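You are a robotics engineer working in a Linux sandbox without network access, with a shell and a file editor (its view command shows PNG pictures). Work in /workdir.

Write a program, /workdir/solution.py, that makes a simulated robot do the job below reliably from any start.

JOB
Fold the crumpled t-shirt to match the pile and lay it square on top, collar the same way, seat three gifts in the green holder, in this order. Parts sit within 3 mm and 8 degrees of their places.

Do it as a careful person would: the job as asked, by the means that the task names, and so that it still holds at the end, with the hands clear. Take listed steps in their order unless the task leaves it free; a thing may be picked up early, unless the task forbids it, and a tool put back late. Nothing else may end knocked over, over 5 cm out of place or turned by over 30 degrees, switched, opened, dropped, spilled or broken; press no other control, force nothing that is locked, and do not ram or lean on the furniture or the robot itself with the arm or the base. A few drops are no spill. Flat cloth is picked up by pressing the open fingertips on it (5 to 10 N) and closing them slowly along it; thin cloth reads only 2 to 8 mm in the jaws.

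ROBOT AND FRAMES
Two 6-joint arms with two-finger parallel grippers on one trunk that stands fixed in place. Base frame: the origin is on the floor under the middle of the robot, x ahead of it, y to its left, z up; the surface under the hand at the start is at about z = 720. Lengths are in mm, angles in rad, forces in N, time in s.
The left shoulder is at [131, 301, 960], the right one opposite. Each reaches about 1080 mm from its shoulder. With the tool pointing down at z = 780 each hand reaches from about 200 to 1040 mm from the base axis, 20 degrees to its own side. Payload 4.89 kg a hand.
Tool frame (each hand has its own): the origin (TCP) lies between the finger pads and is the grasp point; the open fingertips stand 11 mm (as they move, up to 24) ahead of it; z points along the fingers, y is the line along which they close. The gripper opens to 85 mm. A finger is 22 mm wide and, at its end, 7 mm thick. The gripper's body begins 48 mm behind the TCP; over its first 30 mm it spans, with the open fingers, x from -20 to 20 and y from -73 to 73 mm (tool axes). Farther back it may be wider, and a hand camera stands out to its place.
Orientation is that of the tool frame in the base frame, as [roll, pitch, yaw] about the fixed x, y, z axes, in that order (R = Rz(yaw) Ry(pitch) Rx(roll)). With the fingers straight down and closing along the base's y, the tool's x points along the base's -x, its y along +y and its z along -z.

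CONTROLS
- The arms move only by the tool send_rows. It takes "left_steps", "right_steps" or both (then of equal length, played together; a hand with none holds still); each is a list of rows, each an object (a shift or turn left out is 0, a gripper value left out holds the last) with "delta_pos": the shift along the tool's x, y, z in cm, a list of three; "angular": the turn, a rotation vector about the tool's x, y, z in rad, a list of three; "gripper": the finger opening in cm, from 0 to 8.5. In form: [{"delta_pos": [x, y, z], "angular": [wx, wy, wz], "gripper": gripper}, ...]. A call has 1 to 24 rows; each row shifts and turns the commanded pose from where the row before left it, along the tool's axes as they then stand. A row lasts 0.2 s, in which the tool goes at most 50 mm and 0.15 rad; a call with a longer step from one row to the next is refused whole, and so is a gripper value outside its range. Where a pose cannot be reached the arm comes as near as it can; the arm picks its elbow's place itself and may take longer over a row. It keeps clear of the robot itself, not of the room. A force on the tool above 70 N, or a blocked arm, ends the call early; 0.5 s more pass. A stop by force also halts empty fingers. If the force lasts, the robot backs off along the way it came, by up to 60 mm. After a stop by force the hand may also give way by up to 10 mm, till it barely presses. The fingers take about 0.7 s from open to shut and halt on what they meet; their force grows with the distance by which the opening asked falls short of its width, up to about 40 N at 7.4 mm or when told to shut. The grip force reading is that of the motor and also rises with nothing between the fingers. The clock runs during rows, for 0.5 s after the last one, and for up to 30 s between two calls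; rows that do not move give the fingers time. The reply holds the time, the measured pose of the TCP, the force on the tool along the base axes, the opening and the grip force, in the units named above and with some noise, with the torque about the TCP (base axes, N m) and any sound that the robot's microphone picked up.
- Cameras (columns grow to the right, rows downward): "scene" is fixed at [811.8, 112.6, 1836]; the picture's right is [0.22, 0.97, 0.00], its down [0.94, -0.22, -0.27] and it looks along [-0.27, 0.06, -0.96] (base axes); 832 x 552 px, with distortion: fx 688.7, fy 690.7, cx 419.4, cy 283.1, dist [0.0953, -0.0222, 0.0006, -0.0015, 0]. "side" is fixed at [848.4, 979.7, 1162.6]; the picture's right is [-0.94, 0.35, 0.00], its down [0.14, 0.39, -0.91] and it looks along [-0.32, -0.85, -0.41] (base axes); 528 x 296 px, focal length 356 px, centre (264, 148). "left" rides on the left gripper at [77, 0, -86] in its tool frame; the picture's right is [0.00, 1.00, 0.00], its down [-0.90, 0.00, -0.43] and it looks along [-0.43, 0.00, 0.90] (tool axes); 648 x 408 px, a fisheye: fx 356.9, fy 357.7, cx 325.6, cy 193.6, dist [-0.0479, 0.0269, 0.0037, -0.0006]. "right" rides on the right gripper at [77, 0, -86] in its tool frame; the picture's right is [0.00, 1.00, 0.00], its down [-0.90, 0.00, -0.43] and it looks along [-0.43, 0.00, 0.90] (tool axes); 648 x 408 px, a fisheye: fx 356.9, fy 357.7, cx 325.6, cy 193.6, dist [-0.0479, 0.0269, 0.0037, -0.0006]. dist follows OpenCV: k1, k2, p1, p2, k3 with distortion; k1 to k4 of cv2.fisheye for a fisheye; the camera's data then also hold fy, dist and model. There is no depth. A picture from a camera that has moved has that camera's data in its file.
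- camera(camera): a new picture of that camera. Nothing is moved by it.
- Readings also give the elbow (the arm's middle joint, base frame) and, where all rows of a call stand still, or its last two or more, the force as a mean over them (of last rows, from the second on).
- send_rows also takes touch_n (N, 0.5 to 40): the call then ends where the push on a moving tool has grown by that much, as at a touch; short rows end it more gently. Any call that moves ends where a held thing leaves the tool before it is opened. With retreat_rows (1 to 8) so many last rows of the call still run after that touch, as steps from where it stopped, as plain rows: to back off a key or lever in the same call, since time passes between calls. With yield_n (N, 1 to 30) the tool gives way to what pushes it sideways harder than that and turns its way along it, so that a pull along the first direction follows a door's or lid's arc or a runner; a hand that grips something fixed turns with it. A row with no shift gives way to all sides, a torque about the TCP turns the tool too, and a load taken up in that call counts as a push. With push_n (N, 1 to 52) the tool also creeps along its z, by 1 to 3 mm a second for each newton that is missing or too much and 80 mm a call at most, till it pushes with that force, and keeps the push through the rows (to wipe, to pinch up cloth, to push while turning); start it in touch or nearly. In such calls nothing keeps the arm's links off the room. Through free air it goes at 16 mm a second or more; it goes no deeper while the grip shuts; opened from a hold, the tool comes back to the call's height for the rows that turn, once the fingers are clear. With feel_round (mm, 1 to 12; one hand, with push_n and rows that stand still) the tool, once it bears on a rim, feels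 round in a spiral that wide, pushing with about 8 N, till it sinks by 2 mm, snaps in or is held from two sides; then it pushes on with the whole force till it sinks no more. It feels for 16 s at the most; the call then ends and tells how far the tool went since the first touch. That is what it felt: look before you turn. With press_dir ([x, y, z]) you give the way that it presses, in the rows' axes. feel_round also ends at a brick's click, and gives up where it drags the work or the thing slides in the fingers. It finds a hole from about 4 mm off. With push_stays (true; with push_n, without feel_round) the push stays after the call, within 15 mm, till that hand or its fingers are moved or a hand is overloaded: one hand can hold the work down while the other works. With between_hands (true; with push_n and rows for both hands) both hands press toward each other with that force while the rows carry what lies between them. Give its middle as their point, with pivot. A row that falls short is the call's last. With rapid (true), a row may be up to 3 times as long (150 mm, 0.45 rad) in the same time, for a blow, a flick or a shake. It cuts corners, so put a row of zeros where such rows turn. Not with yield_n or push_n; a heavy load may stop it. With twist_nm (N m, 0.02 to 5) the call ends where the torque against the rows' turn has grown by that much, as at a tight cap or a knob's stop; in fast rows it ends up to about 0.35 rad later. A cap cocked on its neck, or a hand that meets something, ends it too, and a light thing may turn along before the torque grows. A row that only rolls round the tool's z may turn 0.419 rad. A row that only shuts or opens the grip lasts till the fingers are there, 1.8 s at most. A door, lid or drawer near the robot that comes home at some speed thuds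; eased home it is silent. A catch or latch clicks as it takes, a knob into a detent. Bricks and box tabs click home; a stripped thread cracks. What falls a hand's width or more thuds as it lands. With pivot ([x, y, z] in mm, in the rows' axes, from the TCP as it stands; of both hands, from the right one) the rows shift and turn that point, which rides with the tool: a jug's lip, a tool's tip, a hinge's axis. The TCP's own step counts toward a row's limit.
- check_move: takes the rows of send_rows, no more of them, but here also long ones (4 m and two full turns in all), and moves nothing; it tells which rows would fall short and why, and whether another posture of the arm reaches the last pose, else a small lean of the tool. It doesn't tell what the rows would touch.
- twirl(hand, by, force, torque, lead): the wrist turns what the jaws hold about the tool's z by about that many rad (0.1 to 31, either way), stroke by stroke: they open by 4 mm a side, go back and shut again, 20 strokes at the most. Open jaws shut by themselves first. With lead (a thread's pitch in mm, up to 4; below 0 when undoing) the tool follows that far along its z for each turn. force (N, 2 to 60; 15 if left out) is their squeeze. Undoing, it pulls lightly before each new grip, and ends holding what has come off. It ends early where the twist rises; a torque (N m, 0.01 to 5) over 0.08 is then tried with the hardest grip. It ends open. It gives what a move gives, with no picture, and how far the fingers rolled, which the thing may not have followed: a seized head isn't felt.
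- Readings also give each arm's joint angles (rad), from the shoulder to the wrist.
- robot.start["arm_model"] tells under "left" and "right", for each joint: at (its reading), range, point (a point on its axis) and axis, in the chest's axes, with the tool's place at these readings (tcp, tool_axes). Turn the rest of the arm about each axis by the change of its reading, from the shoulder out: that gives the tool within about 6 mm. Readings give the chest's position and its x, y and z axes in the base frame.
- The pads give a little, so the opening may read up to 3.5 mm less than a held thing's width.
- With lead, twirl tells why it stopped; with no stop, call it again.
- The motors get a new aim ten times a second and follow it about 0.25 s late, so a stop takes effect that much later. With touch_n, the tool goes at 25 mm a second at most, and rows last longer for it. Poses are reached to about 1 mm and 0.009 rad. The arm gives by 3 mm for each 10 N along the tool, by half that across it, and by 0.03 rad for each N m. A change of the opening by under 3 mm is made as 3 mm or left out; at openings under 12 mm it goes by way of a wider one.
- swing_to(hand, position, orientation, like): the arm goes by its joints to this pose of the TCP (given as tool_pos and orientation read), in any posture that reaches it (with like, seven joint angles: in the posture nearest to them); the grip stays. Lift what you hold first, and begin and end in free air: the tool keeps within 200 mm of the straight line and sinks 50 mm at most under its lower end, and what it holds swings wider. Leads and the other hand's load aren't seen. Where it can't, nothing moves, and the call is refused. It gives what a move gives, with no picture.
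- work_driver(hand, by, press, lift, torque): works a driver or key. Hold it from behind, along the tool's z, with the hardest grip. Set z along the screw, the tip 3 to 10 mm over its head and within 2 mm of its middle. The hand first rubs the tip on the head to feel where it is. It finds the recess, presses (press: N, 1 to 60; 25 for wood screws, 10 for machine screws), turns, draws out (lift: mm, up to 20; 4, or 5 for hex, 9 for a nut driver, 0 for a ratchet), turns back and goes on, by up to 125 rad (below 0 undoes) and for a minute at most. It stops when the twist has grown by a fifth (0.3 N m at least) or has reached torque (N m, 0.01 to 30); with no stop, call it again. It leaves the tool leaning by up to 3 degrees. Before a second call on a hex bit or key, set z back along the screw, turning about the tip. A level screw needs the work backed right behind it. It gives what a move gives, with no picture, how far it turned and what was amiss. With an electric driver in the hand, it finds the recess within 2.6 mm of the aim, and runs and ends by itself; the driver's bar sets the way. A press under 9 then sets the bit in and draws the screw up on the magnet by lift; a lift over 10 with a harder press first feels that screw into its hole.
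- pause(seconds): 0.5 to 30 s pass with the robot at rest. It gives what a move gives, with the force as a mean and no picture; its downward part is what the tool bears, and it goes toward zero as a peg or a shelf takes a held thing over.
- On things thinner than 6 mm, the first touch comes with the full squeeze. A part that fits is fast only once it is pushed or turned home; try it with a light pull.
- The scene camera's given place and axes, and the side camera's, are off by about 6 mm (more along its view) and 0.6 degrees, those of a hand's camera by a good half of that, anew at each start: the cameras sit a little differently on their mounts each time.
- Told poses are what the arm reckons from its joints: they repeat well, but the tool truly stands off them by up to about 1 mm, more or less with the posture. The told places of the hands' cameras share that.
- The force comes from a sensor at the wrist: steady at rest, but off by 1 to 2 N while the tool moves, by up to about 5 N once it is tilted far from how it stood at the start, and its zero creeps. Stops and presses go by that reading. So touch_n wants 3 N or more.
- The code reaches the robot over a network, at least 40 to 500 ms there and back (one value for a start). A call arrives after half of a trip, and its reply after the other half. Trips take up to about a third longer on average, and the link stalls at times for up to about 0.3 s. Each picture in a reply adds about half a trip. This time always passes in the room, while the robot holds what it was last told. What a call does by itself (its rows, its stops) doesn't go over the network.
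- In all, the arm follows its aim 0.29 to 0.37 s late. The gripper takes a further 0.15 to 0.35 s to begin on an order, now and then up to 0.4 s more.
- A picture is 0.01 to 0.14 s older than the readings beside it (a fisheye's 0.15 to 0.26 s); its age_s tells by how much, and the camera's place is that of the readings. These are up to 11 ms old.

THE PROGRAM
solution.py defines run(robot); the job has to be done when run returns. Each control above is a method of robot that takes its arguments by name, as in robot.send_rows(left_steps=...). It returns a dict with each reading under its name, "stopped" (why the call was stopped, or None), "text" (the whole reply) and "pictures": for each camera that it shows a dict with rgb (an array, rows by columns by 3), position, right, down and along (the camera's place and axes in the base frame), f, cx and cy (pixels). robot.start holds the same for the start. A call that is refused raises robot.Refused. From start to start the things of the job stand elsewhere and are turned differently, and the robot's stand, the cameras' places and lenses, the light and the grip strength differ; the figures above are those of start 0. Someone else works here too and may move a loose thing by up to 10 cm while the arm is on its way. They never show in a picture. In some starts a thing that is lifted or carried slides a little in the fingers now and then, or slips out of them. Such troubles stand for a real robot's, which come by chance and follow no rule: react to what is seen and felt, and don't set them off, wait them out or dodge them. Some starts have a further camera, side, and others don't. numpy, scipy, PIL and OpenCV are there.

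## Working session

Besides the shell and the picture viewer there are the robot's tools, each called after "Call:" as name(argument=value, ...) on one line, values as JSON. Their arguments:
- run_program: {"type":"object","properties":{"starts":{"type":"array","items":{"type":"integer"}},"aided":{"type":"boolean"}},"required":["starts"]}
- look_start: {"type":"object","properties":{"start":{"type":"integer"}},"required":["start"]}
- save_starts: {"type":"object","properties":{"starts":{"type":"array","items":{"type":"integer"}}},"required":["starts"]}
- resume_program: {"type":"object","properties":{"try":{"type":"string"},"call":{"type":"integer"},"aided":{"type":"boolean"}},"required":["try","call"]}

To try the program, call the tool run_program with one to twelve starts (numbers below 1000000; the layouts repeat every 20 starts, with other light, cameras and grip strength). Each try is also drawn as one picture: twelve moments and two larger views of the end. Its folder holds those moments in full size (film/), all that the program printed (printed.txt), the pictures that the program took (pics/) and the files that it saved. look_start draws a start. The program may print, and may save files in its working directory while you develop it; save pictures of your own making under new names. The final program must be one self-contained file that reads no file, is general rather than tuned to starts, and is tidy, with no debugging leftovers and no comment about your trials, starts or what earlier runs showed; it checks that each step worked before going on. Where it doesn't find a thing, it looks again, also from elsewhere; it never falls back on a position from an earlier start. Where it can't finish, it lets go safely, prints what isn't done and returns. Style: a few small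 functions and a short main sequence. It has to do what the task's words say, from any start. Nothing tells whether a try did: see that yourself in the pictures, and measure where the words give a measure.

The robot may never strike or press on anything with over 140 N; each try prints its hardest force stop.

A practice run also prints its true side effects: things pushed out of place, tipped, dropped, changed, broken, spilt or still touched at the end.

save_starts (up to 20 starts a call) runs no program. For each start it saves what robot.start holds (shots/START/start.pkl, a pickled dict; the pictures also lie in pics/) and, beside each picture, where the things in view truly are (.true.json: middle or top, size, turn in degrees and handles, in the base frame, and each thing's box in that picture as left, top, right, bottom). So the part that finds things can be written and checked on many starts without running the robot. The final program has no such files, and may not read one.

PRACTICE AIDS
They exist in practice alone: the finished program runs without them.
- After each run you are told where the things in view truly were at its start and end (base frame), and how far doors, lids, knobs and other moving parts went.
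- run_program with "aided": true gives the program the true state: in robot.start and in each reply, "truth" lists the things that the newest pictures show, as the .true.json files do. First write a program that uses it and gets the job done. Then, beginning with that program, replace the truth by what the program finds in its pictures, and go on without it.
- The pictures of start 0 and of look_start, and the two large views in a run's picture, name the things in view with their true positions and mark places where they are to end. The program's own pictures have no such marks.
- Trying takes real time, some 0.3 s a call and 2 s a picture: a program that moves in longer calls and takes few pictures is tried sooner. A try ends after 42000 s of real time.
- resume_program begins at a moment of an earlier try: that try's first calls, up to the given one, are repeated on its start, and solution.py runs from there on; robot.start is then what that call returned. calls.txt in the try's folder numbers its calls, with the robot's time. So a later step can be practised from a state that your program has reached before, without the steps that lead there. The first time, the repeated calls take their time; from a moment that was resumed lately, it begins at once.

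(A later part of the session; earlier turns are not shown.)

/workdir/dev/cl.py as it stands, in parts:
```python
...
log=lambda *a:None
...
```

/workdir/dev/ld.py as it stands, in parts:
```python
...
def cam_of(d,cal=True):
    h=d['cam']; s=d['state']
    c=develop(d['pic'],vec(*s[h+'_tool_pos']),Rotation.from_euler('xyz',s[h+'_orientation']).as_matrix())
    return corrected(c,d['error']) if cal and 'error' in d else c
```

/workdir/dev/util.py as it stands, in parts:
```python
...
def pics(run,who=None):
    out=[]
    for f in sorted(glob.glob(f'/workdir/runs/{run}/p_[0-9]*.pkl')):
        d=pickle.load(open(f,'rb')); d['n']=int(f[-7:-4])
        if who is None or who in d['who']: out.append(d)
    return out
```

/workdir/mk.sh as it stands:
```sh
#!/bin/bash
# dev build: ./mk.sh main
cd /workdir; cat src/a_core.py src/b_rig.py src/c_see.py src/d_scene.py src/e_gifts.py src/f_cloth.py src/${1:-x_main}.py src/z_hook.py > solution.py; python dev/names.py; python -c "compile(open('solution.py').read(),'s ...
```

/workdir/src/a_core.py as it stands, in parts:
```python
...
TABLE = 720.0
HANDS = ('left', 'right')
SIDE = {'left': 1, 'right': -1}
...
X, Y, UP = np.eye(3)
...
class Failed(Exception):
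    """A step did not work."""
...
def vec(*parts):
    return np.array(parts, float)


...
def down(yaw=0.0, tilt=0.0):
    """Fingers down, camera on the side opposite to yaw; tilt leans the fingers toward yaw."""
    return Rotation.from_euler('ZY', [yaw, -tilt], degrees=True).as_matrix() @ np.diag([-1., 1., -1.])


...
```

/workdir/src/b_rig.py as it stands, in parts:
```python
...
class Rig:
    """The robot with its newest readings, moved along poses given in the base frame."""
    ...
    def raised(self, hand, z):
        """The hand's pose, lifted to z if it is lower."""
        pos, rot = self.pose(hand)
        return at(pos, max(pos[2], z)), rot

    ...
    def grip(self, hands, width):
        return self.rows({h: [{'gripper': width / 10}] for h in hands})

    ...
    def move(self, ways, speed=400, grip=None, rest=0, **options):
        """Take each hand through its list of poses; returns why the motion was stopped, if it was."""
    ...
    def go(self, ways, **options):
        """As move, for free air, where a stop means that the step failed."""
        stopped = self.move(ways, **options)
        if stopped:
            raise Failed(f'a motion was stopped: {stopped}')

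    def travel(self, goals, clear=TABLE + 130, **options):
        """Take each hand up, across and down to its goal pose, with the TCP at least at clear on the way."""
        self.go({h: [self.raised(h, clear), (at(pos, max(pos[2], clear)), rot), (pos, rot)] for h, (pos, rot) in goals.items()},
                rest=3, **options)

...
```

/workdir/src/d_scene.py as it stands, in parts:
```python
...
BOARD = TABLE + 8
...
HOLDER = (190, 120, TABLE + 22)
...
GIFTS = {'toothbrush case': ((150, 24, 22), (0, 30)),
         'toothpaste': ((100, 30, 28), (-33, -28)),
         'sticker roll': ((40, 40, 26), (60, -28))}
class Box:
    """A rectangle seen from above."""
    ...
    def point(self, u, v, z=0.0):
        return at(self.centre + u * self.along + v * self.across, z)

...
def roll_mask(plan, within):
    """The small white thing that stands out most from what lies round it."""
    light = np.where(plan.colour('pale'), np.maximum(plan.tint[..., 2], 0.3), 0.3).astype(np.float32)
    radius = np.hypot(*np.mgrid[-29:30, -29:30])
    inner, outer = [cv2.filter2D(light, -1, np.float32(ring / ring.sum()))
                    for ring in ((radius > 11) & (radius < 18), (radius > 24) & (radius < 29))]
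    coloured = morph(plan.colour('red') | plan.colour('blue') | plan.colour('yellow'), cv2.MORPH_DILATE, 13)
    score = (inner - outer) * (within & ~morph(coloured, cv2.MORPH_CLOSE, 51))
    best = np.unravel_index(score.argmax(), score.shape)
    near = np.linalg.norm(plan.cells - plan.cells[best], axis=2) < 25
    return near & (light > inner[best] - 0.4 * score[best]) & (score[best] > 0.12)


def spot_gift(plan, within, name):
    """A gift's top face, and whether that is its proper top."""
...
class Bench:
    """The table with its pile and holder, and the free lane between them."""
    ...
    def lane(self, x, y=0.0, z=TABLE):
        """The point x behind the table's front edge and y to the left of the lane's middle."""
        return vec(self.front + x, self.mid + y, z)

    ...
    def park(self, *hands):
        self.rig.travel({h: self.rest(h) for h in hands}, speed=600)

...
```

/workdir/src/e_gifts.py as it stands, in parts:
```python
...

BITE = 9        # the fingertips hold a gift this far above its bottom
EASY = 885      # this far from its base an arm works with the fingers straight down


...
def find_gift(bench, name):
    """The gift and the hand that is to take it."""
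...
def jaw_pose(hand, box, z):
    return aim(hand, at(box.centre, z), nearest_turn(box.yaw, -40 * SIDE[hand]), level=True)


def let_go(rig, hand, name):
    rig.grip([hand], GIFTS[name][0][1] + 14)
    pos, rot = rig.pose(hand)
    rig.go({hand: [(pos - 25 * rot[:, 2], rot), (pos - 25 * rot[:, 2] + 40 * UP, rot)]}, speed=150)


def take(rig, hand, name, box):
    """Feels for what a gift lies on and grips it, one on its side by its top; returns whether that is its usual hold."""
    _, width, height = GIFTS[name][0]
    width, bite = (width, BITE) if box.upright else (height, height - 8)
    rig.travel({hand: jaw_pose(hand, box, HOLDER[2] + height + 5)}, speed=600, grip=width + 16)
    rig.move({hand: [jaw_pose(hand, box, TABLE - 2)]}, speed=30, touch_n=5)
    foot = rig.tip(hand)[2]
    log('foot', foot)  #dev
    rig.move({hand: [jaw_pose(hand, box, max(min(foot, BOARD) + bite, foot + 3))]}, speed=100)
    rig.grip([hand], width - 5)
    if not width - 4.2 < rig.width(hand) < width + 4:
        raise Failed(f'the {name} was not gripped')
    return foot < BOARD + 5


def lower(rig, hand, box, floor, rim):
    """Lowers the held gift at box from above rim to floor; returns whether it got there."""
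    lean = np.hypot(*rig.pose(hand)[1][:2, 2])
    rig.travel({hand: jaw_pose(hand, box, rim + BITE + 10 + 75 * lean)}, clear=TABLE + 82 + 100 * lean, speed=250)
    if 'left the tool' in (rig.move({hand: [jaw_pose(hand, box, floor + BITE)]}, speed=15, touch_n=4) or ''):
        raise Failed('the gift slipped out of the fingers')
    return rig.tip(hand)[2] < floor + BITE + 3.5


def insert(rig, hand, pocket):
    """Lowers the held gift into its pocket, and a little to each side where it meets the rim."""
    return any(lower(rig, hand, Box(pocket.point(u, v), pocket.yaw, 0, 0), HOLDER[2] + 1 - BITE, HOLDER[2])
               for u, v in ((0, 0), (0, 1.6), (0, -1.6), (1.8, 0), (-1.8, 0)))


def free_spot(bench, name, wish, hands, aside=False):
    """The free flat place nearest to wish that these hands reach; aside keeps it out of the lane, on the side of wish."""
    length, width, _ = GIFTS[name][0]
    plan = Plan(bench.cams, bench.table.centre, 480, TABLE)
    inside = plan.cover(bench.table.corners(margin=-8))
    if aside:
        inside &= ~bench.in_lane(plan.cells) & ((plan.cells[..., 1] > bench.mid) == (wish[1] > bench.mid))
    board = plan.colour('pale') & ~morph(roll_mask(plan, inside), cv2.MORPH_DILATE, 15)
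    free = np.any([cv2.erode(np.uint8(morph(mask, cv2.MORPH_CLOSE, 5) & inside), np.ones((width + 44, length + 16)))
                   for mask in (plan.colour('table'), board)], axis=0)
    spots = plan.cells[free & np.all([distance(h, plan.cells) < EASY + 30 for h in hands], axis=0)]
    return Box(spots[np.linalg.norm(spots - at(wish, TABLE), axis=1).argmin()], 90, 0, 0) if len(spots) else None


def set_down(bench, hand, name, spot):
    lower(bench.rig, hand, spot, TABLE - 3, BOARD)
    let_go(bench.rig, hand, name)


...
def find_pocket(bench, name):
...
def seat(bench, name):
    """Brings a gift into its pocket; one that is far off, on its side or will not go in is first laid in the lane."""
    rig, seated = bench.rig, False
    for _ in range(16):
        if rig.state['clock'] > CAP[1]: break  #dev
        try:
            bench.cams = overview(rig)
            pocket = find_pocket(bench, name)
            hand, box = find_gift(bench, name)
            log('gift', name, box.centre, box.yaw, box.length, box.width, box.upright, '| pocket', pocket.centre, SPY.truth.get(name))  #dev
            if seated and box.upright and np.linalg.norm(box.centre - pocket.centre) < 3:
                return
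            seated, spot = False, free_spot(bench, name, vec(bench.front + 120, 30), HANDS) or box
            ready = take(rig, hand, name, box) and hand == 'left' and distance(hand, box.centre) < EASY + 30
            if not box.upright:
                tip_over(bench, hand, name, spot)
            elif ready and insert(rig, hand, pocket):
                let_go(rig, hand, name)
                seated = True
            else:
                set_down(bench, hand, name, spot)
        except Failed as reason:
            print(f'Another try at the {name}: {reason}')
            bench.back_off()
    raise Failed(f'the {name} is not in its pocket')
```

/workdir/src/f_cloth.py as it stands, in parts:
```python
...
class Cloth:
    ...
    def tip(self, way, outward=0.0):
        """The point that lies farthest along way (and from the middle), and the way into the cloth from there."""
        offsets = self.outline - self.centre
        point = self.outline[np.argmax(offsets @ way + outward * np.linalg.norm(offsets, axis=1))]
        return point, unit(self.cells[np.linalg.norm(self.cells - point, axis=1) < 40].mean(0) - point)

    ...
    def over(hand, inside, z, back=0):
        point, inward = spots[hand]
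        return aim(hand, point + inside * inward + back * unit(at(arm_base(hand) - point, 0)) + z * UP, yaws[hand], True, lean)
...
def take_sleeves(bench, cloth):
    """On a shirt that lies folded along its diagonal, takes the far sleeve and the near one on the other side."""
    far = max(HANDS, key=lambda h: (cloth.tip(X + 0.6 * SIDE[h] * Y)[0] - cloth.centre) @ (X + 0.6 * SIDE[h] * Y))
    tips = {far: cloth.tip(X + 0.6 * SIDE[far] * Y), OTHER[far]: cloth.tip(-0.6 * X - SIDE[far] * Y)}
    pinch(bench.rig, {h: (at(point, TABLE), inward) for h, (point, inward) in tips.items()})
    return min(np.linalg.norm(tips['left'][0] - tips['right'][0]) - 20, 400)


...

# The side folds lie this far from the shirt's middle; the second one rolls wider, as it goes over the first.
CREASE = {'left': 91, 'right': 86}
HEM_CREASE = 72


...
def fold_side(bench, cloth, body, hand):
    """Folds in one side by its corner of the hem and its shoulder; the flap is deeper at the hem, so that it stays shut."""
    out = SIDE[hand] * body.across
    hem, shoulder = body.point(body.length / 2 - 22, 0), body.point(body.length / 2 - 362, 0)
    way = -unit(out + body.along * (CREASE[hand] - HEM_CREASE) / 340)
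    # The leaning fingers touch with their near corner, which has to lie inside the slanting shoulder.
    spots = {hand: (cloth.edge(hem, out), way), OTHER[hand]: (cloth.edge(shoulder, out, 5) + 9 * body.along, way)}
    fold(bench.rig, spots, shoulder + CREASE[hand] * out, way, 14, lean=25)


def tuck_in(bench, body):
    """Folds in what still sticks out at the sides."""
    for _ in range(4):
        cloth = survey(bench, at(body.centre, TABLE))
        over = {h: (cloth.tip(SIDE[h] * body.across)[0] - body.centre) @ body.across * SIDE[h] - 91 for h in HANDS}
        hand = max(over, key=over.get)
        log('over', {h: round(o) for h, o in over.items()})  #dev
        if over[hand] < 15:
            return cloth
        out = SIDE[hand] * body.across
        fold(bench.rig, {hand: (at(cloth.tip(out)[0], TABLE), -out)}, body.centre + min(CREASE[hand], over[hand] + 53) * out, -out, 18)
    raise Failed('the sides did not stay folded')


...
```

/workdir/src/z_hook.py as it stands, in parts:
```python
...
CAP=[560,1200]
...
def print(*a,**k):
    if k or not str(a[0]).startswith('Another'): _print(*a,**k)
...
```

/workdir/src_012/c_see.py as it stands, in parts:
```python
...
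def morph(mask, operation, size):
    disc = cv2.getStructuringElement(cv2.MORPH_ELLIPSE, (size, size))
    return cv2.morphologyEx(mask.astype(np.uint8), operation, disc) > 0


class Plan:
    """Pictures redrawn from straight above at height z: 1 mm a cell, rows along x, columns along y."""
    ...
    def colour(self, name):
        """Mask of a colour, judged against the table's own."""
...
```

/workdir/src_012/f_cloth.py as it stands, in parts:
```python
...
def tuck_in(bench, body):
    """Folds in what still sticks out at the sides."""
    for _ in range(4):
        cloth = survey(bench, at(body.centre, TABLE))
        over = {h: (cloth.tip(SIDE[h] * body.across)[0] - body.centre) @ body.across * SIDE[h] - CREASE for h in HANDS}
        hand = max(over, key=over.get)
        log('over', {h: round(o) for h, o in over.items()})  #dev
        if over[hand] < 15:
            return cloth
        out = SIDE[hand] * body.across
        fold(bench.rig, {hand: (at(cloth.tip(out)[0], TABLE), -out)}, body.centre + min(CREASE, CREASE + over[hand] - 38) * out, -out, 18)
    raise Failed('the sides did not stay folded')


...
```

View /workdir/view/a.png

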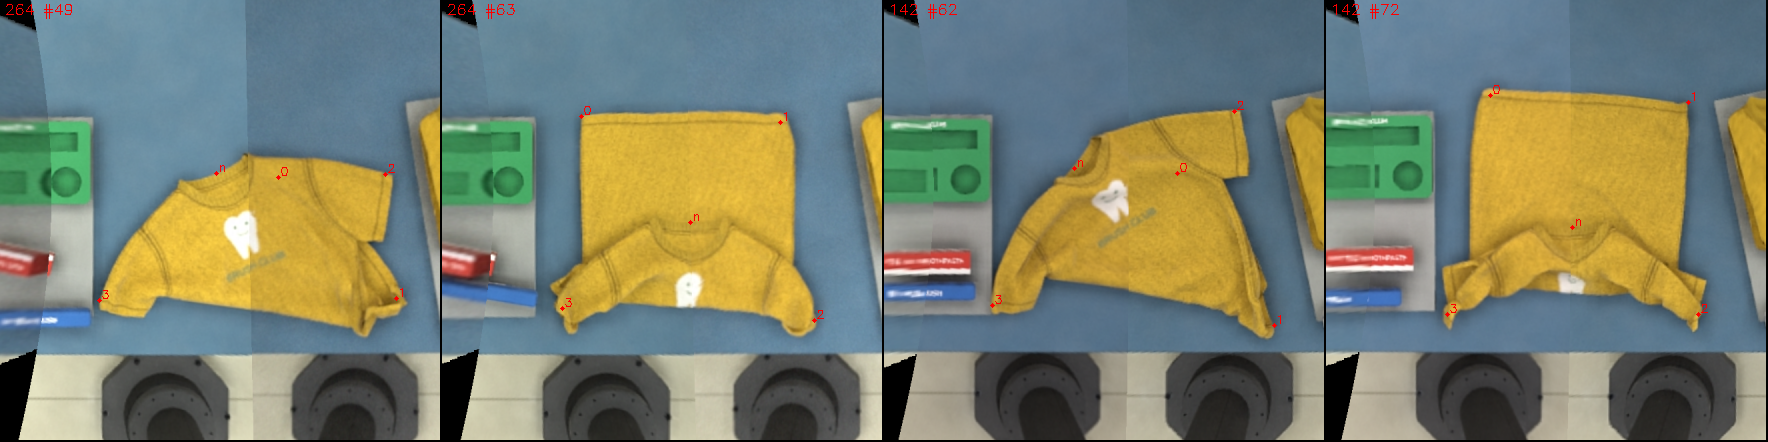

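```bash
cd /workdir; python - <<'E'
def sub(path,a,b):
    s=open(path).read(); assert s.count(a)==1,(path,a,s.count(a)); open(path,'w').write(s.replace(a,b))
f='src/f_cloth.py'
sub(f,"for h, (point, inward) in tips.items()})","for h, (point, inward) in tips.items()}, depth=18)")
sub(f,'''# The side folds lie this far from the shirt's middle; the second one rolls wider, as it goes over the first.
CREASE = {'left': 91, 'right': 86}
HEM_CREASE = 72
''','''CREASE = 91         # the side folds lie this far from the shirt's middle at the shoulders,
HEM_CREASE = 72     # and this far at the hem
''')
s=open(f).read().replace('CREASE[hand]','CREASE').replace('* SIDE[h] - 91 for','* SIDE[h] - CREASE for').replace('min(CREASE, over[hand] + 53)','(CREASE + min(over[hand] - 38, 0))'); open(f,'w').write(s)
f='src/d_scene.py'
sub(f,'''    coloured = morph(plan.colour('red') | plan.colour('blue') | plan.colour('yellow'), cv2.MORPH_DILATE, 13)
    score = (inner - outer) * (within & ~morph(coloured, cv2.MORPH_CLOSE, 51))
''','''    _, labels, stats, _ = cv2.connectedComponentsWithStats(np.uint8(plan.colour('red') | plan.colour('blue') | plan.colour('yellow')))
    others = morph((labels > 0) & (stats[labels, cv2.CC_STAT_AREA] > 400), cv2.MORPH_DILATE, 13)
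    score = (inner - outer) * (within & ~morph(others, cv2.MORPH_CLOSE, 51))
''')
f='src/e_gifts.py'
s=open(f).read(); i=s.index('def take('); j=s.index('def lower(')
s=s[:i]+'''def take(rig, hand, name, box):
    """Feels for what a gift lies on and grips it, one on its side by its top; returns whether that is its usual hold."""
    length, width, height = GIFTS[name][0]
    span, bite = (width, BITE) if box.upright else (height, height - 8)
    # Where a finger lands on a neighbour, a long gift is tried near its ends and a round one from other sides.
    for way in (0, 1, -1):
        hold = Box(box.point(0.4 * way * (length - width), 0), box.yaw + 50 * way * (span == length), 0, 0)
        rig.travel({hand: jaw_pose(hand, hold, HOLDER[2] + height + 5)}, speed=600, grip=span + 14)
        rig.move({hand: [jaw_pose(hand, hold, TABLE - 2)]}, speed=30, touch_n=5)
        foot = rig.tip(hand)[2]
        log('foot', foot)  #dev
        if foot < HOLDER[2] + 2:
            break
    rig.move({hand: [jaw_pose(hand, hold, max(min(foot, BOARD) + bite, foot + 3))]}, speed=100)
    rig.grip([hand], span - 5)
    if abs(rig.width(hand) - span) > 4 or rig.state[hand + '_grasp_force'] < 5:
        raise Failed(f'the {name} was not gripped')
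    return way == 0 and foot < BOARD + 5


'''+s[j:]
open(f,'w').write(s)
sub(f,'''    """Brings a gift into its pocket; one that is far off, on its side or will not go in is first laid in the lane."""
    rig, seated = bench.rig, False
''','''    """Brings a gift into its pocket; one that is far off, on its side or will not go in is first laid in the lane."""
    rig, seated = bench.rig, False
    level = name != 'sticker roll'      # the short roll would lean steeply on the edge of a board
''')
sub(f,"elif ready and insert(rig, hand, pocket):","elif ready and level and insert(rig, hand, pocket):")
sub(f,'''                set_down(bench, hand, name, spot)
        except Failed as reason:''','''                set_down(bench, hand, name, spot)
                level = True
        except Failed as reason:''')
E
cat > src/x_gifts.py <<'E'


def run(robot):
    global CAP
    CAP[1]=520
    rig = Rig(robot)
    bench = Bench(rig)
    mode=SPY.number//20%3
    names=list(GIFTS)
    if mode==0:   # roll on its side
        name=names[2]; hand,box=find_gift(bench,name); take(rig,hand,name,box)
        p=vec(bench.front+50,bench.mid+(130 if hand=='left' else -140),TABLE+24); rot=down(0,78)
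        rig.travel({hand:(p-18*rot[:,2]+5*UP,rot)},speed=200); rig.grip([hand],60); rig.go({hand:[(p-50*rot[:,2]+30*UP,rot),(p-50*rot[:,2]+120*UP,rot)]})
        names=names[2:]
    if mode==1:   # brush right beside the paste
        _,other=find_gift(bench,names[1]); hand,box=find_gift(bench,names[0]); take(rig,hand,names[0],box)
        s=-np.sign(other.across[0]); set_down(bench,hand,names[0],Box(other.point(0,s*52),other.yaw,0,0))
        rig.grip([hand],0); g=lambda v,z:jaw_pose(hand,Box(other.point(0,s*v),other.yaw,0,0),z)
        rig.travel({hand:g(82,735)}); rig.move({hand:[g(55,735)]},speed=20); rig.go({hand:[g(65,800)]})
        names=names[:2]
    if mode==2: names=names[2:]
    for name in names:
        try: seat(bench, name)
        except Failed as e: print(e)
    bench.park(*HANDS)
E
./mk.sh x_gifts
cat > dev/gl.sh <<'E'
#!/bin/bash
for d in /workdir/runs/$1_start*; do echo == ${d##*start}; grep "^gift\|FAILED\|leant\|Trace\|Error\|^foot" $d/log.txt | sed "s/'name': '[a-z ]*', //; s/'size': \[[^]]*\], //; s/| pocket \[[^]]*\]//; s/, 'foot_top_z.*//; s/seat\///; s/'centre': //; s/^gift //; s/ *0. \]/]/; s/\.0\b//g" | cut -c1-130 | uniq | head -${2:-24} | tr '\n' ';' | sed 's/;\([st]\)/\n\1/g'; echo; done
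E
chmod +x dev/gl.sh; python - <<'E'
exec(open('/workdir/dev/cl.py').read())
d=[d for d in pics('015_start264','') if d['n']==302][0]
plan=Plan([cam_of(d)],vec(792,311,0),200,750); b=spot_gift(plan,plan.seen,'sticker roll'); print(b and (b.centre,b.upright,b.length,b.width))
E
```

```text
undefined []
unused ['do_shirt']
(array([791.56924254, 312.91264983,   0.        ]), np.True_, np.float64(35.66387662670049), np.float64(35.065847156975636))
```

Call:
run_program(starts=[300,305,330,337,344], aided=true)

```text
start 300: the program ran to its end; ended at 195 s after 108 calls; force stops 0; side effects: none; picture: runs/016_start300/film.png
truly, at the start (base frame, mm): yellow t-shirt middle [757.0, 105.0, 742.0], its own corners (two of the hem, then the upper outer ends) [[706.0, 82.0, 723.0], [761.0, 111.0, 722.0], [790.0, 44.0, 721.0], [713.0, 221.0, 721.0]], the middle of its top edge [803.0, 141.0, 722.0], 22% lying open; toothbrush case middle [598.0, 380.0, 739.0], turned 86.0 degrees; toothpaste middle [723.0, 502.0, 742.0], turned 99.0 degrees; sticker roll middle [590.0, -321.0, 738.0], turned 52.0 degrees; gift board middle [740.0, 472.0, 724.0], turned -90.0 degrees; gift holder middle [820.0, 472.0, 735.0], turned -90.0 degrees; t-shirt board middle [771.0, -234.0, 724.0], turned -90.0 degrees; folded yellow t-shirt middle [819.0, -237.0, 759.0], turned -89.0 degrees; folded yellow t-shirt middle [817.0, -233.0, 738.0], turned -91.0 degrees
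truly, at the end (base frame, mm): yellow t-shirt middle [757.0, 105.0, 742.0], its own corners (two of the hem, then the upper outer ends) [[706.0, 82.0, 723.0], [761.0, 111.0, 722.0], [790.0, 44.0, 721.0], [713.0, 221.0, 721.0]], the middle of its top edge [803.0, 141.0, 722.0], 22% lying open; toothbrush case middle [598.0, 380.0, 739.0], turned 86.0 degrees; toothpaste middle [723.0, 502.0, 742.0], turned 99.0 degrees; sticker roll middle [792.0, 411.0, 746.0], turned -75.0 degrees; gift board middle [740.0, 472.0, 724.0], turned -90.0 degrees; gift holder middle [820.0, 472.0, 735.0], turned -90.0 degrees

start 305: the program ran to its end; ended at 60 s after 37 calls; force stops 0; side effects: bc stickers is still touched; picture: runs/016_start305/film.png
truly, at the start (base frame, mm): yellow t-shirt middle [657.0, 105.0, 742.0], its own corners (two of the hem, then the upper outer ends) [[606.0, 82.0, 723.0], [661.0, 111.0, 722.0], [690.0, 44.0, 721.0], [613.0, 221.0, 721.0]], the middle of its top edge [703.0, 141.0, 722.0], 22% lying open; toothbrush case middle [476.0, 464.0, 737.0], turned -117.0 degrees; toothpaste middle [595.0, 472.0, 742.0], turned -90.0 degrees; sticker roll middle [602.0, -194.0, 741.0], turned 124.0 degrees; gift board middle [640.0, 472.0, 724.0], turned -90.0 degrees
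truly, at the end (base frame, mm): yellow t-shirt middle [657.0, 105.0, 742.0], its own corners (two of the hem, then the upper outer ends) [[606.0, 82.0, 723.0], [661.0, 111.0, 722.0], [690.0, 44.0, 721.0], [613.0, 221.0, 721.0]], the middle of its top edge [703.0, 141.0, 722.0], 22% lying open; toothbrush case middle [476.0, 464.0, 737.0], turned -117.0 degrees; toothpaste middle [595.0, 472.0, 742.0], turned -90.0 degrees; sticker roll middle [500.0, 224.0, 845.0], turned 102.0 degrees; gift board middle [640.0, 472.0, 724.0], turned -90.0 degrees; gift holder middle [720.0, 472.0, 735.0], turned -90.0 degrees
truly, parts that move: sliding glass door slides from 0 (shut) to 1150 (open) mm: 1150 at the start, 1150 to 1150 on the way, 1150 at the end
on was stopped: {stopped}')
<run_path>.Failed: a motion was stopped: fell short

start 330: the program ran to its end; ended at 556 s after 366 calls; force stops 0; side effects: none; picture: runs/016_start330/film.png
truly, at the start (base frame, mm): yellow t-shirt middle [707.0, 105.0, 742.0], its own corners (two of the hem, then the upper outer ends) [[656.0, 82.0, 723.0], [711.0, 111.0, 722.0], [740.0, 44.0, 721.0], [663.0, 221.0, 721.0]], the middle of its top edge [753.0, 141.0, 722.0], 22% lying open; toothbrush case middle [580.0, 472.0, 739.0], turned -90.0 degrees; toothpaste middle [645.0, 472.0, 742.0], turned -90.0 degrees; sticker roll middle [550.0, -320.0, 739.0], turned 128.0 degrees; gift board middle [690.0, 472.0, 724.0], turned -90.0 degrees; gift holder middle [770.0, 472.0, 735.0], turned -90.0 degrees
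truly, at the end (base frame, mm): yellow t-shirt middle [707.0, 105.0, 742.0], its own corners (two of the hem, then the upper outer ends) [[656.0, 82.0, 723.0], [711.0, 111.0, 722.0], [740.0, 44.0, 721.0], [663.0, 221.0, 721.0]], the middle of its top edge [753.0, 141.0, 722.0], 22% lying open; toothbrush case middle [615.0, 472.0, 739.0], turned -89.0 degrees; toothpaste middle [645.0, 472.0, 742.0], turned -90.0 degrees; sticker roll middle [550.0, -320.0, 739.0], turned 128.0 degrees; gift board middle [690.0, 472.0, 724.0], turned -90.0 degrees
the toothbrush case is not in its pocket
the toothpaste is not in its pocket

start 337: the program ran to its end; ended at 535 s after 308 calls; force stops 0; side effects: none; picture: runs/016_start337/film.png
truly, at the start (base frame, mm): yellow t-shirt middle [657.0, -95.0, 742.0], its own corners (two of the hem, then the upper outer ends) [[606.0, -118.0, 723.0], [661.0, -89.0, 722.0], [689.0, -156.0, 721.0], [613.0, 21.0, 721.0]], the middle of its top edge [702.0, -59.0, 722.0], 22% lying open; toothbrush case middle [530.0, 272.0, 739.0], turned -90.0 degrees; toothpaste middle [595.0, 272.0, 742.0], turned -90.0 degrees; sticker roll middle [563.0, -315.0, 737.0], turned -159.0 degrees; gift board middle [640.0, 272.0, 724.0], turned -90.0 degrees; gift holder middle [720.0, 272.0, 735.0], turned -90.0 degrees; folded yellow t-shirt middle [757.0, -454.0, 759.0], turned -93.0 degrees; folded yellow t-shirt middle [755.0, -453.0, 738.0], turned -95.0 degrees; t-shirt board middle [709.0, -448.0, 724.0], turned -94.0 degrees
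truly, at the end (base frame, mm): yellow t-shirt middle [657.0, -95.0, 742.0], its own corners (two of the hem, then the upper outer ends) [[606.0, -118.0, 723.0], [661.0, -89.0, 722.0], [689.0, -156.0, 721.0], [613.0, 21.0, 721.0]], the middle of its top edge [702.0, -59.0, 722.0], 22% lying open; toothbrush case middle [564.0, 272.0, 739.0], turned -89.0 degrees; toothpaste middle [595.0, 272.0, 742.0], turned -90.0 degrees; sticker roll middle [563.0, -315.0, 737.0], turned -159.0 degrees; t-shirt board middle [709.0, -448.0, 724.0], turned -94.0 degrees
truly, parts that move: sliding glass door slides from 0 (shut) to 1150 (open) mm: 1150 at the start, 1150 to 1150 on the way, 1150 at the end
the toothbrush case is not in its pocket
the toothpaste is not in its pocket

start 344: the program ran to its end; ended at 127 s after 70 calls; force stops 0; side effects: none; picture: runs/016_start344/film.png
truly, at the start (base frame, mm): yellow t-shirt middle [757.0, 5.0, 742.0], its own corners (two of the hem, then the upper outer ends) [[706.0, -18.0, 723.0], [761.0, 11.0, 722.0], [790.0, -56.0, 721.0], [713.0, 121.0, 721.0]], the middle of its top edge [803.0, 41.0, 722.0], 22% lying open; toothbrush case middle [595.0, 351.0, 739.0], turned -89.0 degrees; toothpaste middle [684.0, 381.0, 742.0], turned 78.0 degrees; sticker roll middle [569.0, -279.0, 739.0], turned 18.0 degrees; gift board middle [740.0, 372.0, 724.0], turned -90.0 degrees; gift holder middle [820.0, 372.0, 735.0], turned -90.0 degrees; t-shirt board middle [758.0, -326.0, 724.0], turned -81.0 degrees; folded yellow t-shirt middle [806.0, -322.0, 759.0], turned -80.0 degrees; folded yellow t-shirt middle [805.0, -312.0, 738.0], turned -83.0 degrees
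truly, at the end (base frame, mm): yellow t-shirt middle [757.0, 5.0, 742.0], its own corners (two of the hem, then the upper outer ends) [[706.0, -18.0, 723.0], [761.0, 11.0, 722.0], [790.0, -56.0, 721.0], [713.0, 121.0, 721.0]], the middle of its top edge [803.0, 41.0, 722.0], 22% lying open; toothbrush case middle [595.0, 351.0, 739.0], turned -89.0 degrees; toothpaste middle [684.0, 381.0, 742.0], turned 78.0 degrees; sticker roll middle [792.0, 311.0, 746.0], turned -165.0 degrees; gift board middle [740.0, 372.0, 724.0], turned -90.0 degrees; t-shirt board middle [758.0, -326.0, 724.0], turned -81.0 degrees; folded yellow t-shirt middle [806.0, -322.0, 759.0], turned -80.0 degrees
```

```bash
cd /workdir; dev/gl.sh 016
```

```text
== 300
foot 719
sticker roll [584.1  -3.2] 90.5 37.2 25.6 False  {[584, -3, 740], 'yaw': 91, 'tilt': 90;foot 718.5
sticker roll [627.7   9.2] 0 33 32.9 True  {[628, 10, 733], 'yaw': 103, 'tilt': 180;foot 718.4
sticker roll [598.3  61.5] 0 32.9 32.7 True  {[598, 62, 733], 'yaw': 13, 'tilt': 180;foot 718
sticker roll [793.  411.3] 0 35 34.8 True  {[792, 411, 746], 'yaw': -75, 'tilt': 180;
== 305
foot 723.6;FAILED: a motion was stopped: fell short;Traceback (most recent call last):;
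== 330
foot 726.8
toothbrush case [614.6 471.6] 91.1 143.1 21 True  {[615, 472, 739], 'yaw': -89, 'tilt': 0;foot 754.9;foot 754.7;foot 755;FAILED: the toothbrush case was not gripped
toothbrush case [614.5 471.5] 91 143.6 21 True  {[615, 472, 739], 'yaw': -89, 'tilt': 0;foot 754.8;foot 754.7;FAILED: the toothbrush case was not gripped
toothbrush case [614.6 471.7] 91.1 143.3 21.1 True  {[615, 472, 739], 'yaw': -89, 'tilt': 0;foot 754.9;foot 755;foot 754.6;FAILED: the toothbrush case was not gripped
toothbrush case [614.5 471.8] 91.1 143.5 21.1 True  {[615, 472, 739], 'yaw': -89, 'tilt': 0;foot 754.9;foot 754.7;foot 754.8;FAILED: the toothbrush case was not gripped
toothbrush case [614.7 471.8] 91.1 143.4 20.9 True  {[615, 472, 739], 'yaw': -89, 'tilt': 0;foot 754.6;foot 754.8;FAILED: the toothbrush case was not gripped;
== 337
foot 726.7
toothbrush case [564.1 272.6] 91.4 143.4 21.3 True  {[564, 272, 739], 'yaw': -89, 'tilt': 0;foot 754.5;foot 754.6;foot 754.8;FAILED: the toothbrush case was not gripped
toothbrush case [564.1 272.2] 91.4 144.2 21.1 True  {[564, 272, 739], 'yaw': -89, 'tilt': 0;foot 754.5;foot 754.2;FAILED: the toothbrush case was not gripped
toothbrush case [564.1 272.2] 91.4 144.3 21.2 True  {[564, 272, 739], 'yaw': -89, 'tilt': 0;foot 754.7;foot 754.5;foot 754.3;FAILED: the toothbrush case was not gripped
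toothbrush case [564.1 272.2] 91.4 144.3 21.1 True  {[564, 272, 739], 'yaw': -89, 'tilt': 0;foot 754.6;foot 754.5;FAILED: the toothbrush case was not gripped
toothbrush case [564.1 272.4] 91.3 143.6 21.2 True  {[564, 272, 739], 'yaw': -89, 'tilt': 0;foot 754.3;foot 754.4;foot 754.7;FAILED: the toothbrush case was not gripped;
== 344
sticker roll [ 567.  -280.5] 0 35 33.4 True  {[569, -279, 739], 'yaw': 18, 'tilt': 19;foot 723.9
sticker roll [612.2  25.1] 0 33 32.8 True  {[612, 26, 733], 'yaw': -75, 'tilt': 0;foot 717.2
sticker roll [792.2 311.1] 0 34.8 34.6 True  {[792, 311, 746], 'yaw': -165, 'tilt': 0;
```

```bash
cd /workdir; python - <<'E'
def sub(path,a,b):
    s=open(path).read(); assert s.count(a)==1,(path,a,s.count(a)); open(path,'w').write(s.replace(a,b))
f='src/e_gifts.py'
sub(f,"0.4 * way * (length - width)","0.52 * way * (length - width)")
sub(f,'''BITE = 9        # the fingertips hold a gift this far above its bottom
''','''BITE = 9        # the fingertips hold a gift this far above its bottom
POCKET = HOLDER[2] - 9      # the height of the pockets' floors
''')
sub(f,"HOLDER[2] + 1 - BITE, HOLDER[2])","POCKET + 1, HOLDER[2])")
sub(f,'''def free_spot(''','''def sits_low(rig, hand, name, pocket):
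    """Feels whether the gift's top is as low as it is when the gift stands level on its pocket's floor."""
    top = POCKET + GIFTS[name][0][2]
    rig.go({hand: [jaw_pose(hand, pocket, top + 22)]}, grip=12, rest=3)
    rig.move({hand: [jaw_pose(hand, pocket, top - 3)]}, speed=15, touch_n=4)
    felt = rig.tip(hand)[2]
    log('foot top', felt - top)  #dev
    rig.go({hand: [rig.raised(hand, TABLE + 130)]})
    return felt < top + 2.5


def free_spot(''')
sub(f,"                seated = True\n","                seated = sits_low(rig, hand, name, pocket)\n")
f='src/x_gifts.py'
sub(f,"    if mode==2: names=names[2:]\n","""    if mode==2:
        # jam the roll on purpose
        name=names[2]; pocket=find_pocket(bench,name); hand,box=find_gift(bench,name); take(rig,hand,name,box)
        insert(rig,hand,pocket); let_go(rig,hand,name); log('foot jam',sits_low(rig,hand,name,pocket))
        names=names[2:]
""")
E
sed -i 's/^BITE = 9        #/BITE = 9                    #/; s/^EASY = 885      #/EASY = 885                  #/' src/e_gifts.py; ./mk.sh x_gifts
```

```text
undefined []
unused ['do_shirt']
```

Call:
run_program(starts=[390,397,404,464], aided=true)

```text
start 390: the program ran to its end; ended at 218 s after 126 calls; force stops 0; side effects: none; picture: runs/017_start390/film.png
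truly, at the start (base frame, mm): yellow t-shirt middle [707.0, 105.0, 742.0], its own corners (two of the hem, then the upper outer ends) [[656.0, 82.0, 723.0], [711.0, 111.0, 722.0], [740.0, 44.0, 721.0], [663.0, 221.0, 721.0]], the middle of its top edge [753.0, 141.0, 722.0], 22% lying open; toothbrush case middle [580.0, 472.0, 739.0], turned -90.0 degrees; toothpaste middle [645.0, 472.0, 742.0], turned -90.0 degrees; sticker roll middle [550.0, -320.0, 739.0], turned 128.0 degrees; gift board middle [690.0, 472.0, 724.0], turned -90.0 degrees; folded yellow t-shirt middle [779.0, -245.0, 759.0], turned -91.0 degrees; t-shirt board middle [731.0, -240.0, 724.0], turned -92.0 degrees; folded yellow t-shirt middle [777.0, -244.0, 738.0], turned -94.0 degrees
truly, at the end (base frame, mm): yellow t-shirt middle [707.0, 105.0, 742.0], its own corners (two of the hem, then the upper outer ends) [[656.0, 82.0, 723.0], [711.0, 111.0, 722.0], [740.0, 44.0, 721.0], [663.0, 221.0, 721.0]], the middle of its top edge [753.0, 141.0, 722.0], 22% lying open; toothbrush case middle [800.0, 472.0, 744.0], turned -90.0 degrees; toothpaste middle [742.0, 504.0, 747.0], turned -89.0 degrees; sticker roll middle [550.0, -320.0, 739.0], turned 128.0 degrees; gift board middle [690.0, 472.0, 724.0], turned -90.0 degrees

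start 397: the program ran to its end; ended at 206 s after 126 calls; force stops 0; side effects: none; picture: runs/017_start397/film.png
truly, at the start (base frame, mm): yellow t-shirt middle [657.0, -95.0, 742.0], its own corners (two of the hem, then the upper outer ends) [[606.0, -118.0, 723.0], [661.0, -89.0, 722.0], [689.0, -156.0, 721.0], [613.0, 21.0, 721.0]], the middle of its top edge [702.0, -59.0, 722.0], 22% lying open; toothbrush case middle [530.0, 272.0, 739.0], turned -90.0 degrees; toothpaste middle [595.0, 272.0, 742.0], turned -90.0 degrees; sticker roll middle [563.0, -315.0, 737.0], turned -159.0 degrees; gift board middle [640.0, 272.0, 724.0], turned -90.0 degrees; gift holder middle [720.0, 272.0, 735.0], turned -90.0 degrees
truly, at the end (base frame, mm): yellow t-shirt middle [657.0, -95.0, 742.0], its own corners (two of the hem, then the upper outer ends) [[606.0, -118.0, 723.0], [661.0, -89.0, 722.0], [689.0, -156.0, 721.0], [613.0, 21.0, 721.0]], the middle of its top edge [702.0, -59.0, 722.0], 22% lying open; toothbrush case middle [751.0, 272.0, 744.0], turned -90.0 degrees; toothpaste middle [693.0, 304.0, 747.0], turned -90.0 degrees; sticker roll middle [563.0, -315.0, 737.0], turned -159.0 degrees; t-shirt board middle [709.0, -448.0, 724.0], turned -94.0 degrees
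truly, parts that move: sliding glass door slides from 0 (shut) to 1150 (open) mm: 1150 at the start, 1150 to 1150 on the way, 1150 at the end

start 404: the program ran to its end; ended at 199 s after 97 calls; force stops 0; side effects: none; picture: runs/017_start404/film.png
truly, at the start (base frame, mm): yellow t-shirt middle [757.0, 5.0, 742.0], its own corners (two of the hem, then the upper outer ends) [[706.0, -18.0, 723.0], [761.0, 11.0, 722.0], [790.0, -56.0, 721.0], [713.0, 121.0, 721.0]], the middle of its top edge [803.0, 41.0, 722.0], 22% lying open; toothbrush case middle [595.0, 351.0, 739.0], turned -89.0 degrees; toothpaste middle [684.0, 381.0, 742.0], turned 78.0 degrees; sticker roll middle [569.0, -279.0, 739.0], turned 18.0 degrees; gift board middle [740.0, 372.0, 724.0], turned -90.0 degrees; gift holder middle [820.0, 372.0, 735.0], turned -90.0 degrees
truly, at the end (base frame, mm): yellow t-shirt middle [757.0, 5.0, 742.0], its own corners (two of the hem, then the upper outer ends) [[706.0, -18.0, 723.0], [761.0, 11.0, 722.0], [790.0, -56.0, 721.0], [713.0, 121.0, 721.0]], the middle of its top edge [803.0, 41.0, 722.0], 22% lying open; toothbrush case middle [595.0, 351.0, 739.0], turned -89.0 degrees; toothpaste middle [684.0, 381.0, 742.0], turned 78.0 degrees; sticker roll middle [792.0, 310.0, 746.0], turned 105.0 degrees; gift board middle [740.0, 372.0, 724.0], turned -90.0 degrees; t-shirt board middle [758.0, -326.0, 724.0], turned -81.0 degrees; folded yellow t-shirt middle [806.0, -322.0, 759.0], turned -80.0 degrees

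start 464: the program ran to its end; ended at 192 s after 97 calls; force stops 0; side effects: none; picture: runs/017_start464/film.png
truly, at the start (base frame, mm): yellow t-shirt middle [757.0, 5.0, 742.0], its own corners (two of the hem, then the upper outer ends) [[706.0, -18.0, 723.0], [761.0, 11.0, 722.0], [790.0, -56.0, 721.0], [713.0, 121.0, 721.0]], the middle of its top edge [803.0, 41.0, 722.0], 22% lying open; toothbrush case middle [595.0, 351.0, 739.0], turned -89.0 degrees; toothpaste middle [684.0, 381.0, 742.0], turned 78.0 degrees; sticker roll middle [569.0, -279.0, 739.0], turned 18.0 degrees; gift board middle [740.0, 372.0, 724.0], turned -90.0 degrees; t-shirt board middle [758.0, -326.0, 724.0], turned -81.0 degrees; folded yellow t-shirt middle [806.0, -322.0, 759.0], turned -80.0 degrees; folded yellow t-shirt middle [805.0, -312.0, 738.0], turned -83.0 degrees
truly, at the end (base frame, mm): yellow t-shirt middle [757.0, 5.0, 742.0], its own corners (two of the hem, then the upper outer ends) [[706.0, -18.0, 723.0], [761.0, 11.0, 722.0], [790.0, -56.0, 721.0], [713.0, 121.0, 721.0]], the middle of its top edge [803.0, 41.0, 722.0], 22% lying open; toothbrush case middle [595.0, 351.0, 739.0], turned -89.0 degrees; toothpaste middle [684.0, 381.0, 742.0], turned 78.0 degrees; sticker roll middle [791.0, 311.0, 746.0], turned 105.0 degrees; gift board middle [740.0, 372.0, 724.0], turned -90.0 degrees; t-shirt board middle [758.0, -326.0, 724.0], turned -81.0 degrees
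```

```bash
cd /workdir; dev/gl.sh 017
```

```text
== 390
foot 726
toothbrush case [613.1 471.3] 92.6 144.8 21.4 True  {[614, 472, 739], 'yaw': -88, 'tilt': 0;foot 754.1;foot 725.9
toothbrush case [556.  -34.8] 89.9 140.8 21.5 True  {[557, -35, 731], 'yaw': -90, 'tilt': 0;foot 718.5;foot top -0.7
toothbrush case [799.1 471.5] 90.7 147.7 22.9 True  {[800, 472, 744], 'yaw': -90, 'tilt': 0
toothpaste [644.1 471.] 90.2 100.3 21.7 True  {[645, 472, 742], 'yaw': -90, 'tilt': 0;foot 725.4;foot top -0.6
toothpaste [741.1 504.2] 91.1 100.9 23 True  {[742, 504, 747], 'yaw': -89, 'tilt': 0;
== 397
foot 726.5
toothbrush case [565.7 273.] 91.2 143.4 20.9 True  {[565, 273, 739], 'yaw': -89, 'tilt': 0;foot 754.4;foot 726.4
toothbrush case [530.  -11.9] 90 140.9 21.9 True  {[530, -12, 731], 'yaw': -90, 'tilt': 0;foot 718.8;foot top -0
toothbrush case [751.  272.6] 90 146 23.2 True  {[751, 272, 744], 'yaw': -90, 'tilt': 0
toothpaste [595.7 272.3] 90 98.9 22.4 True  {[595, 272, 742], 'yaw': -90, 'tilt': 0;foot 725.7;foot top 0.2
toothpaste [693.5 304.5] 90 100.8 21 True  {[693, 304, 747], 'yaw': -90, 'tilt': 0;
== 404
foot 723.8;foot top 0;foot jam True
sticker roll [791.2 310.1] 0 34.8 34.7 True  {[792, 311, 746], 'yaw': -76, 'tilt': 0;foot 738.1
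sticker roll [613.   28.3] 0 33 32.7 True  {[613, 29, 733], 'yaw': -166, 'tilt': 0;foot 717.8;foot top 0.1
sticker roll [791.2 309.6] 0 34.9 34.5 True  {[792, 310, 746], 'yaw': 105, 'tilt': 0;
== 464
foot 723.4;foot top -0.3;foot jam True
sticker roll [790.9 311.] 0 35 34.9 True  {[792, 311, 746], 'yaw': -75, 'tilt': 0;foot 737.6
sticker roll [610.   28.1] 0 33 32.9 True  {[611, 28, 733], 'yaw': -165, 'tilt': 0;foot 717.9;foot top -0.3
sticker roll [790.  310.2] 0 35 34.9 True  {[791, 311, 746], 'yaw': 105, 'tilt': 0;
```

```bash
cd /workdir; python - <<'E'
def sub(path,a,b):
    s=open(path).read(); assert s.count(a)==1,(path,a,s.count(a)); open(path,'w').write(s.replace(a,b))
f='src/e_gifts.py'
sub(f,"    level = name != 'sticker roll'      # the short roll would lean steeply on the edge of a board\n","")
sub(f,"elif ready and level and insert","elif ready and insert")
sub(f,"                level = True\n","")
sub(f,'''"""Feels whether the gift's top is as low as it is when the gift stands level on its pocket's floor."""''','''"""Presses lightly on the gift; returns whether its top is as low as when it stands level on its pocket's floor."""''')
E
./mk.sh x_final; cat runs/015_start*/log.txt | grep -o '!! .*' | sed 's/[0-9.]\+/N/g' | sort | uniq -c | sort -rn | cut -c1-170 | head
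```

```text
undefined []
unused []
```

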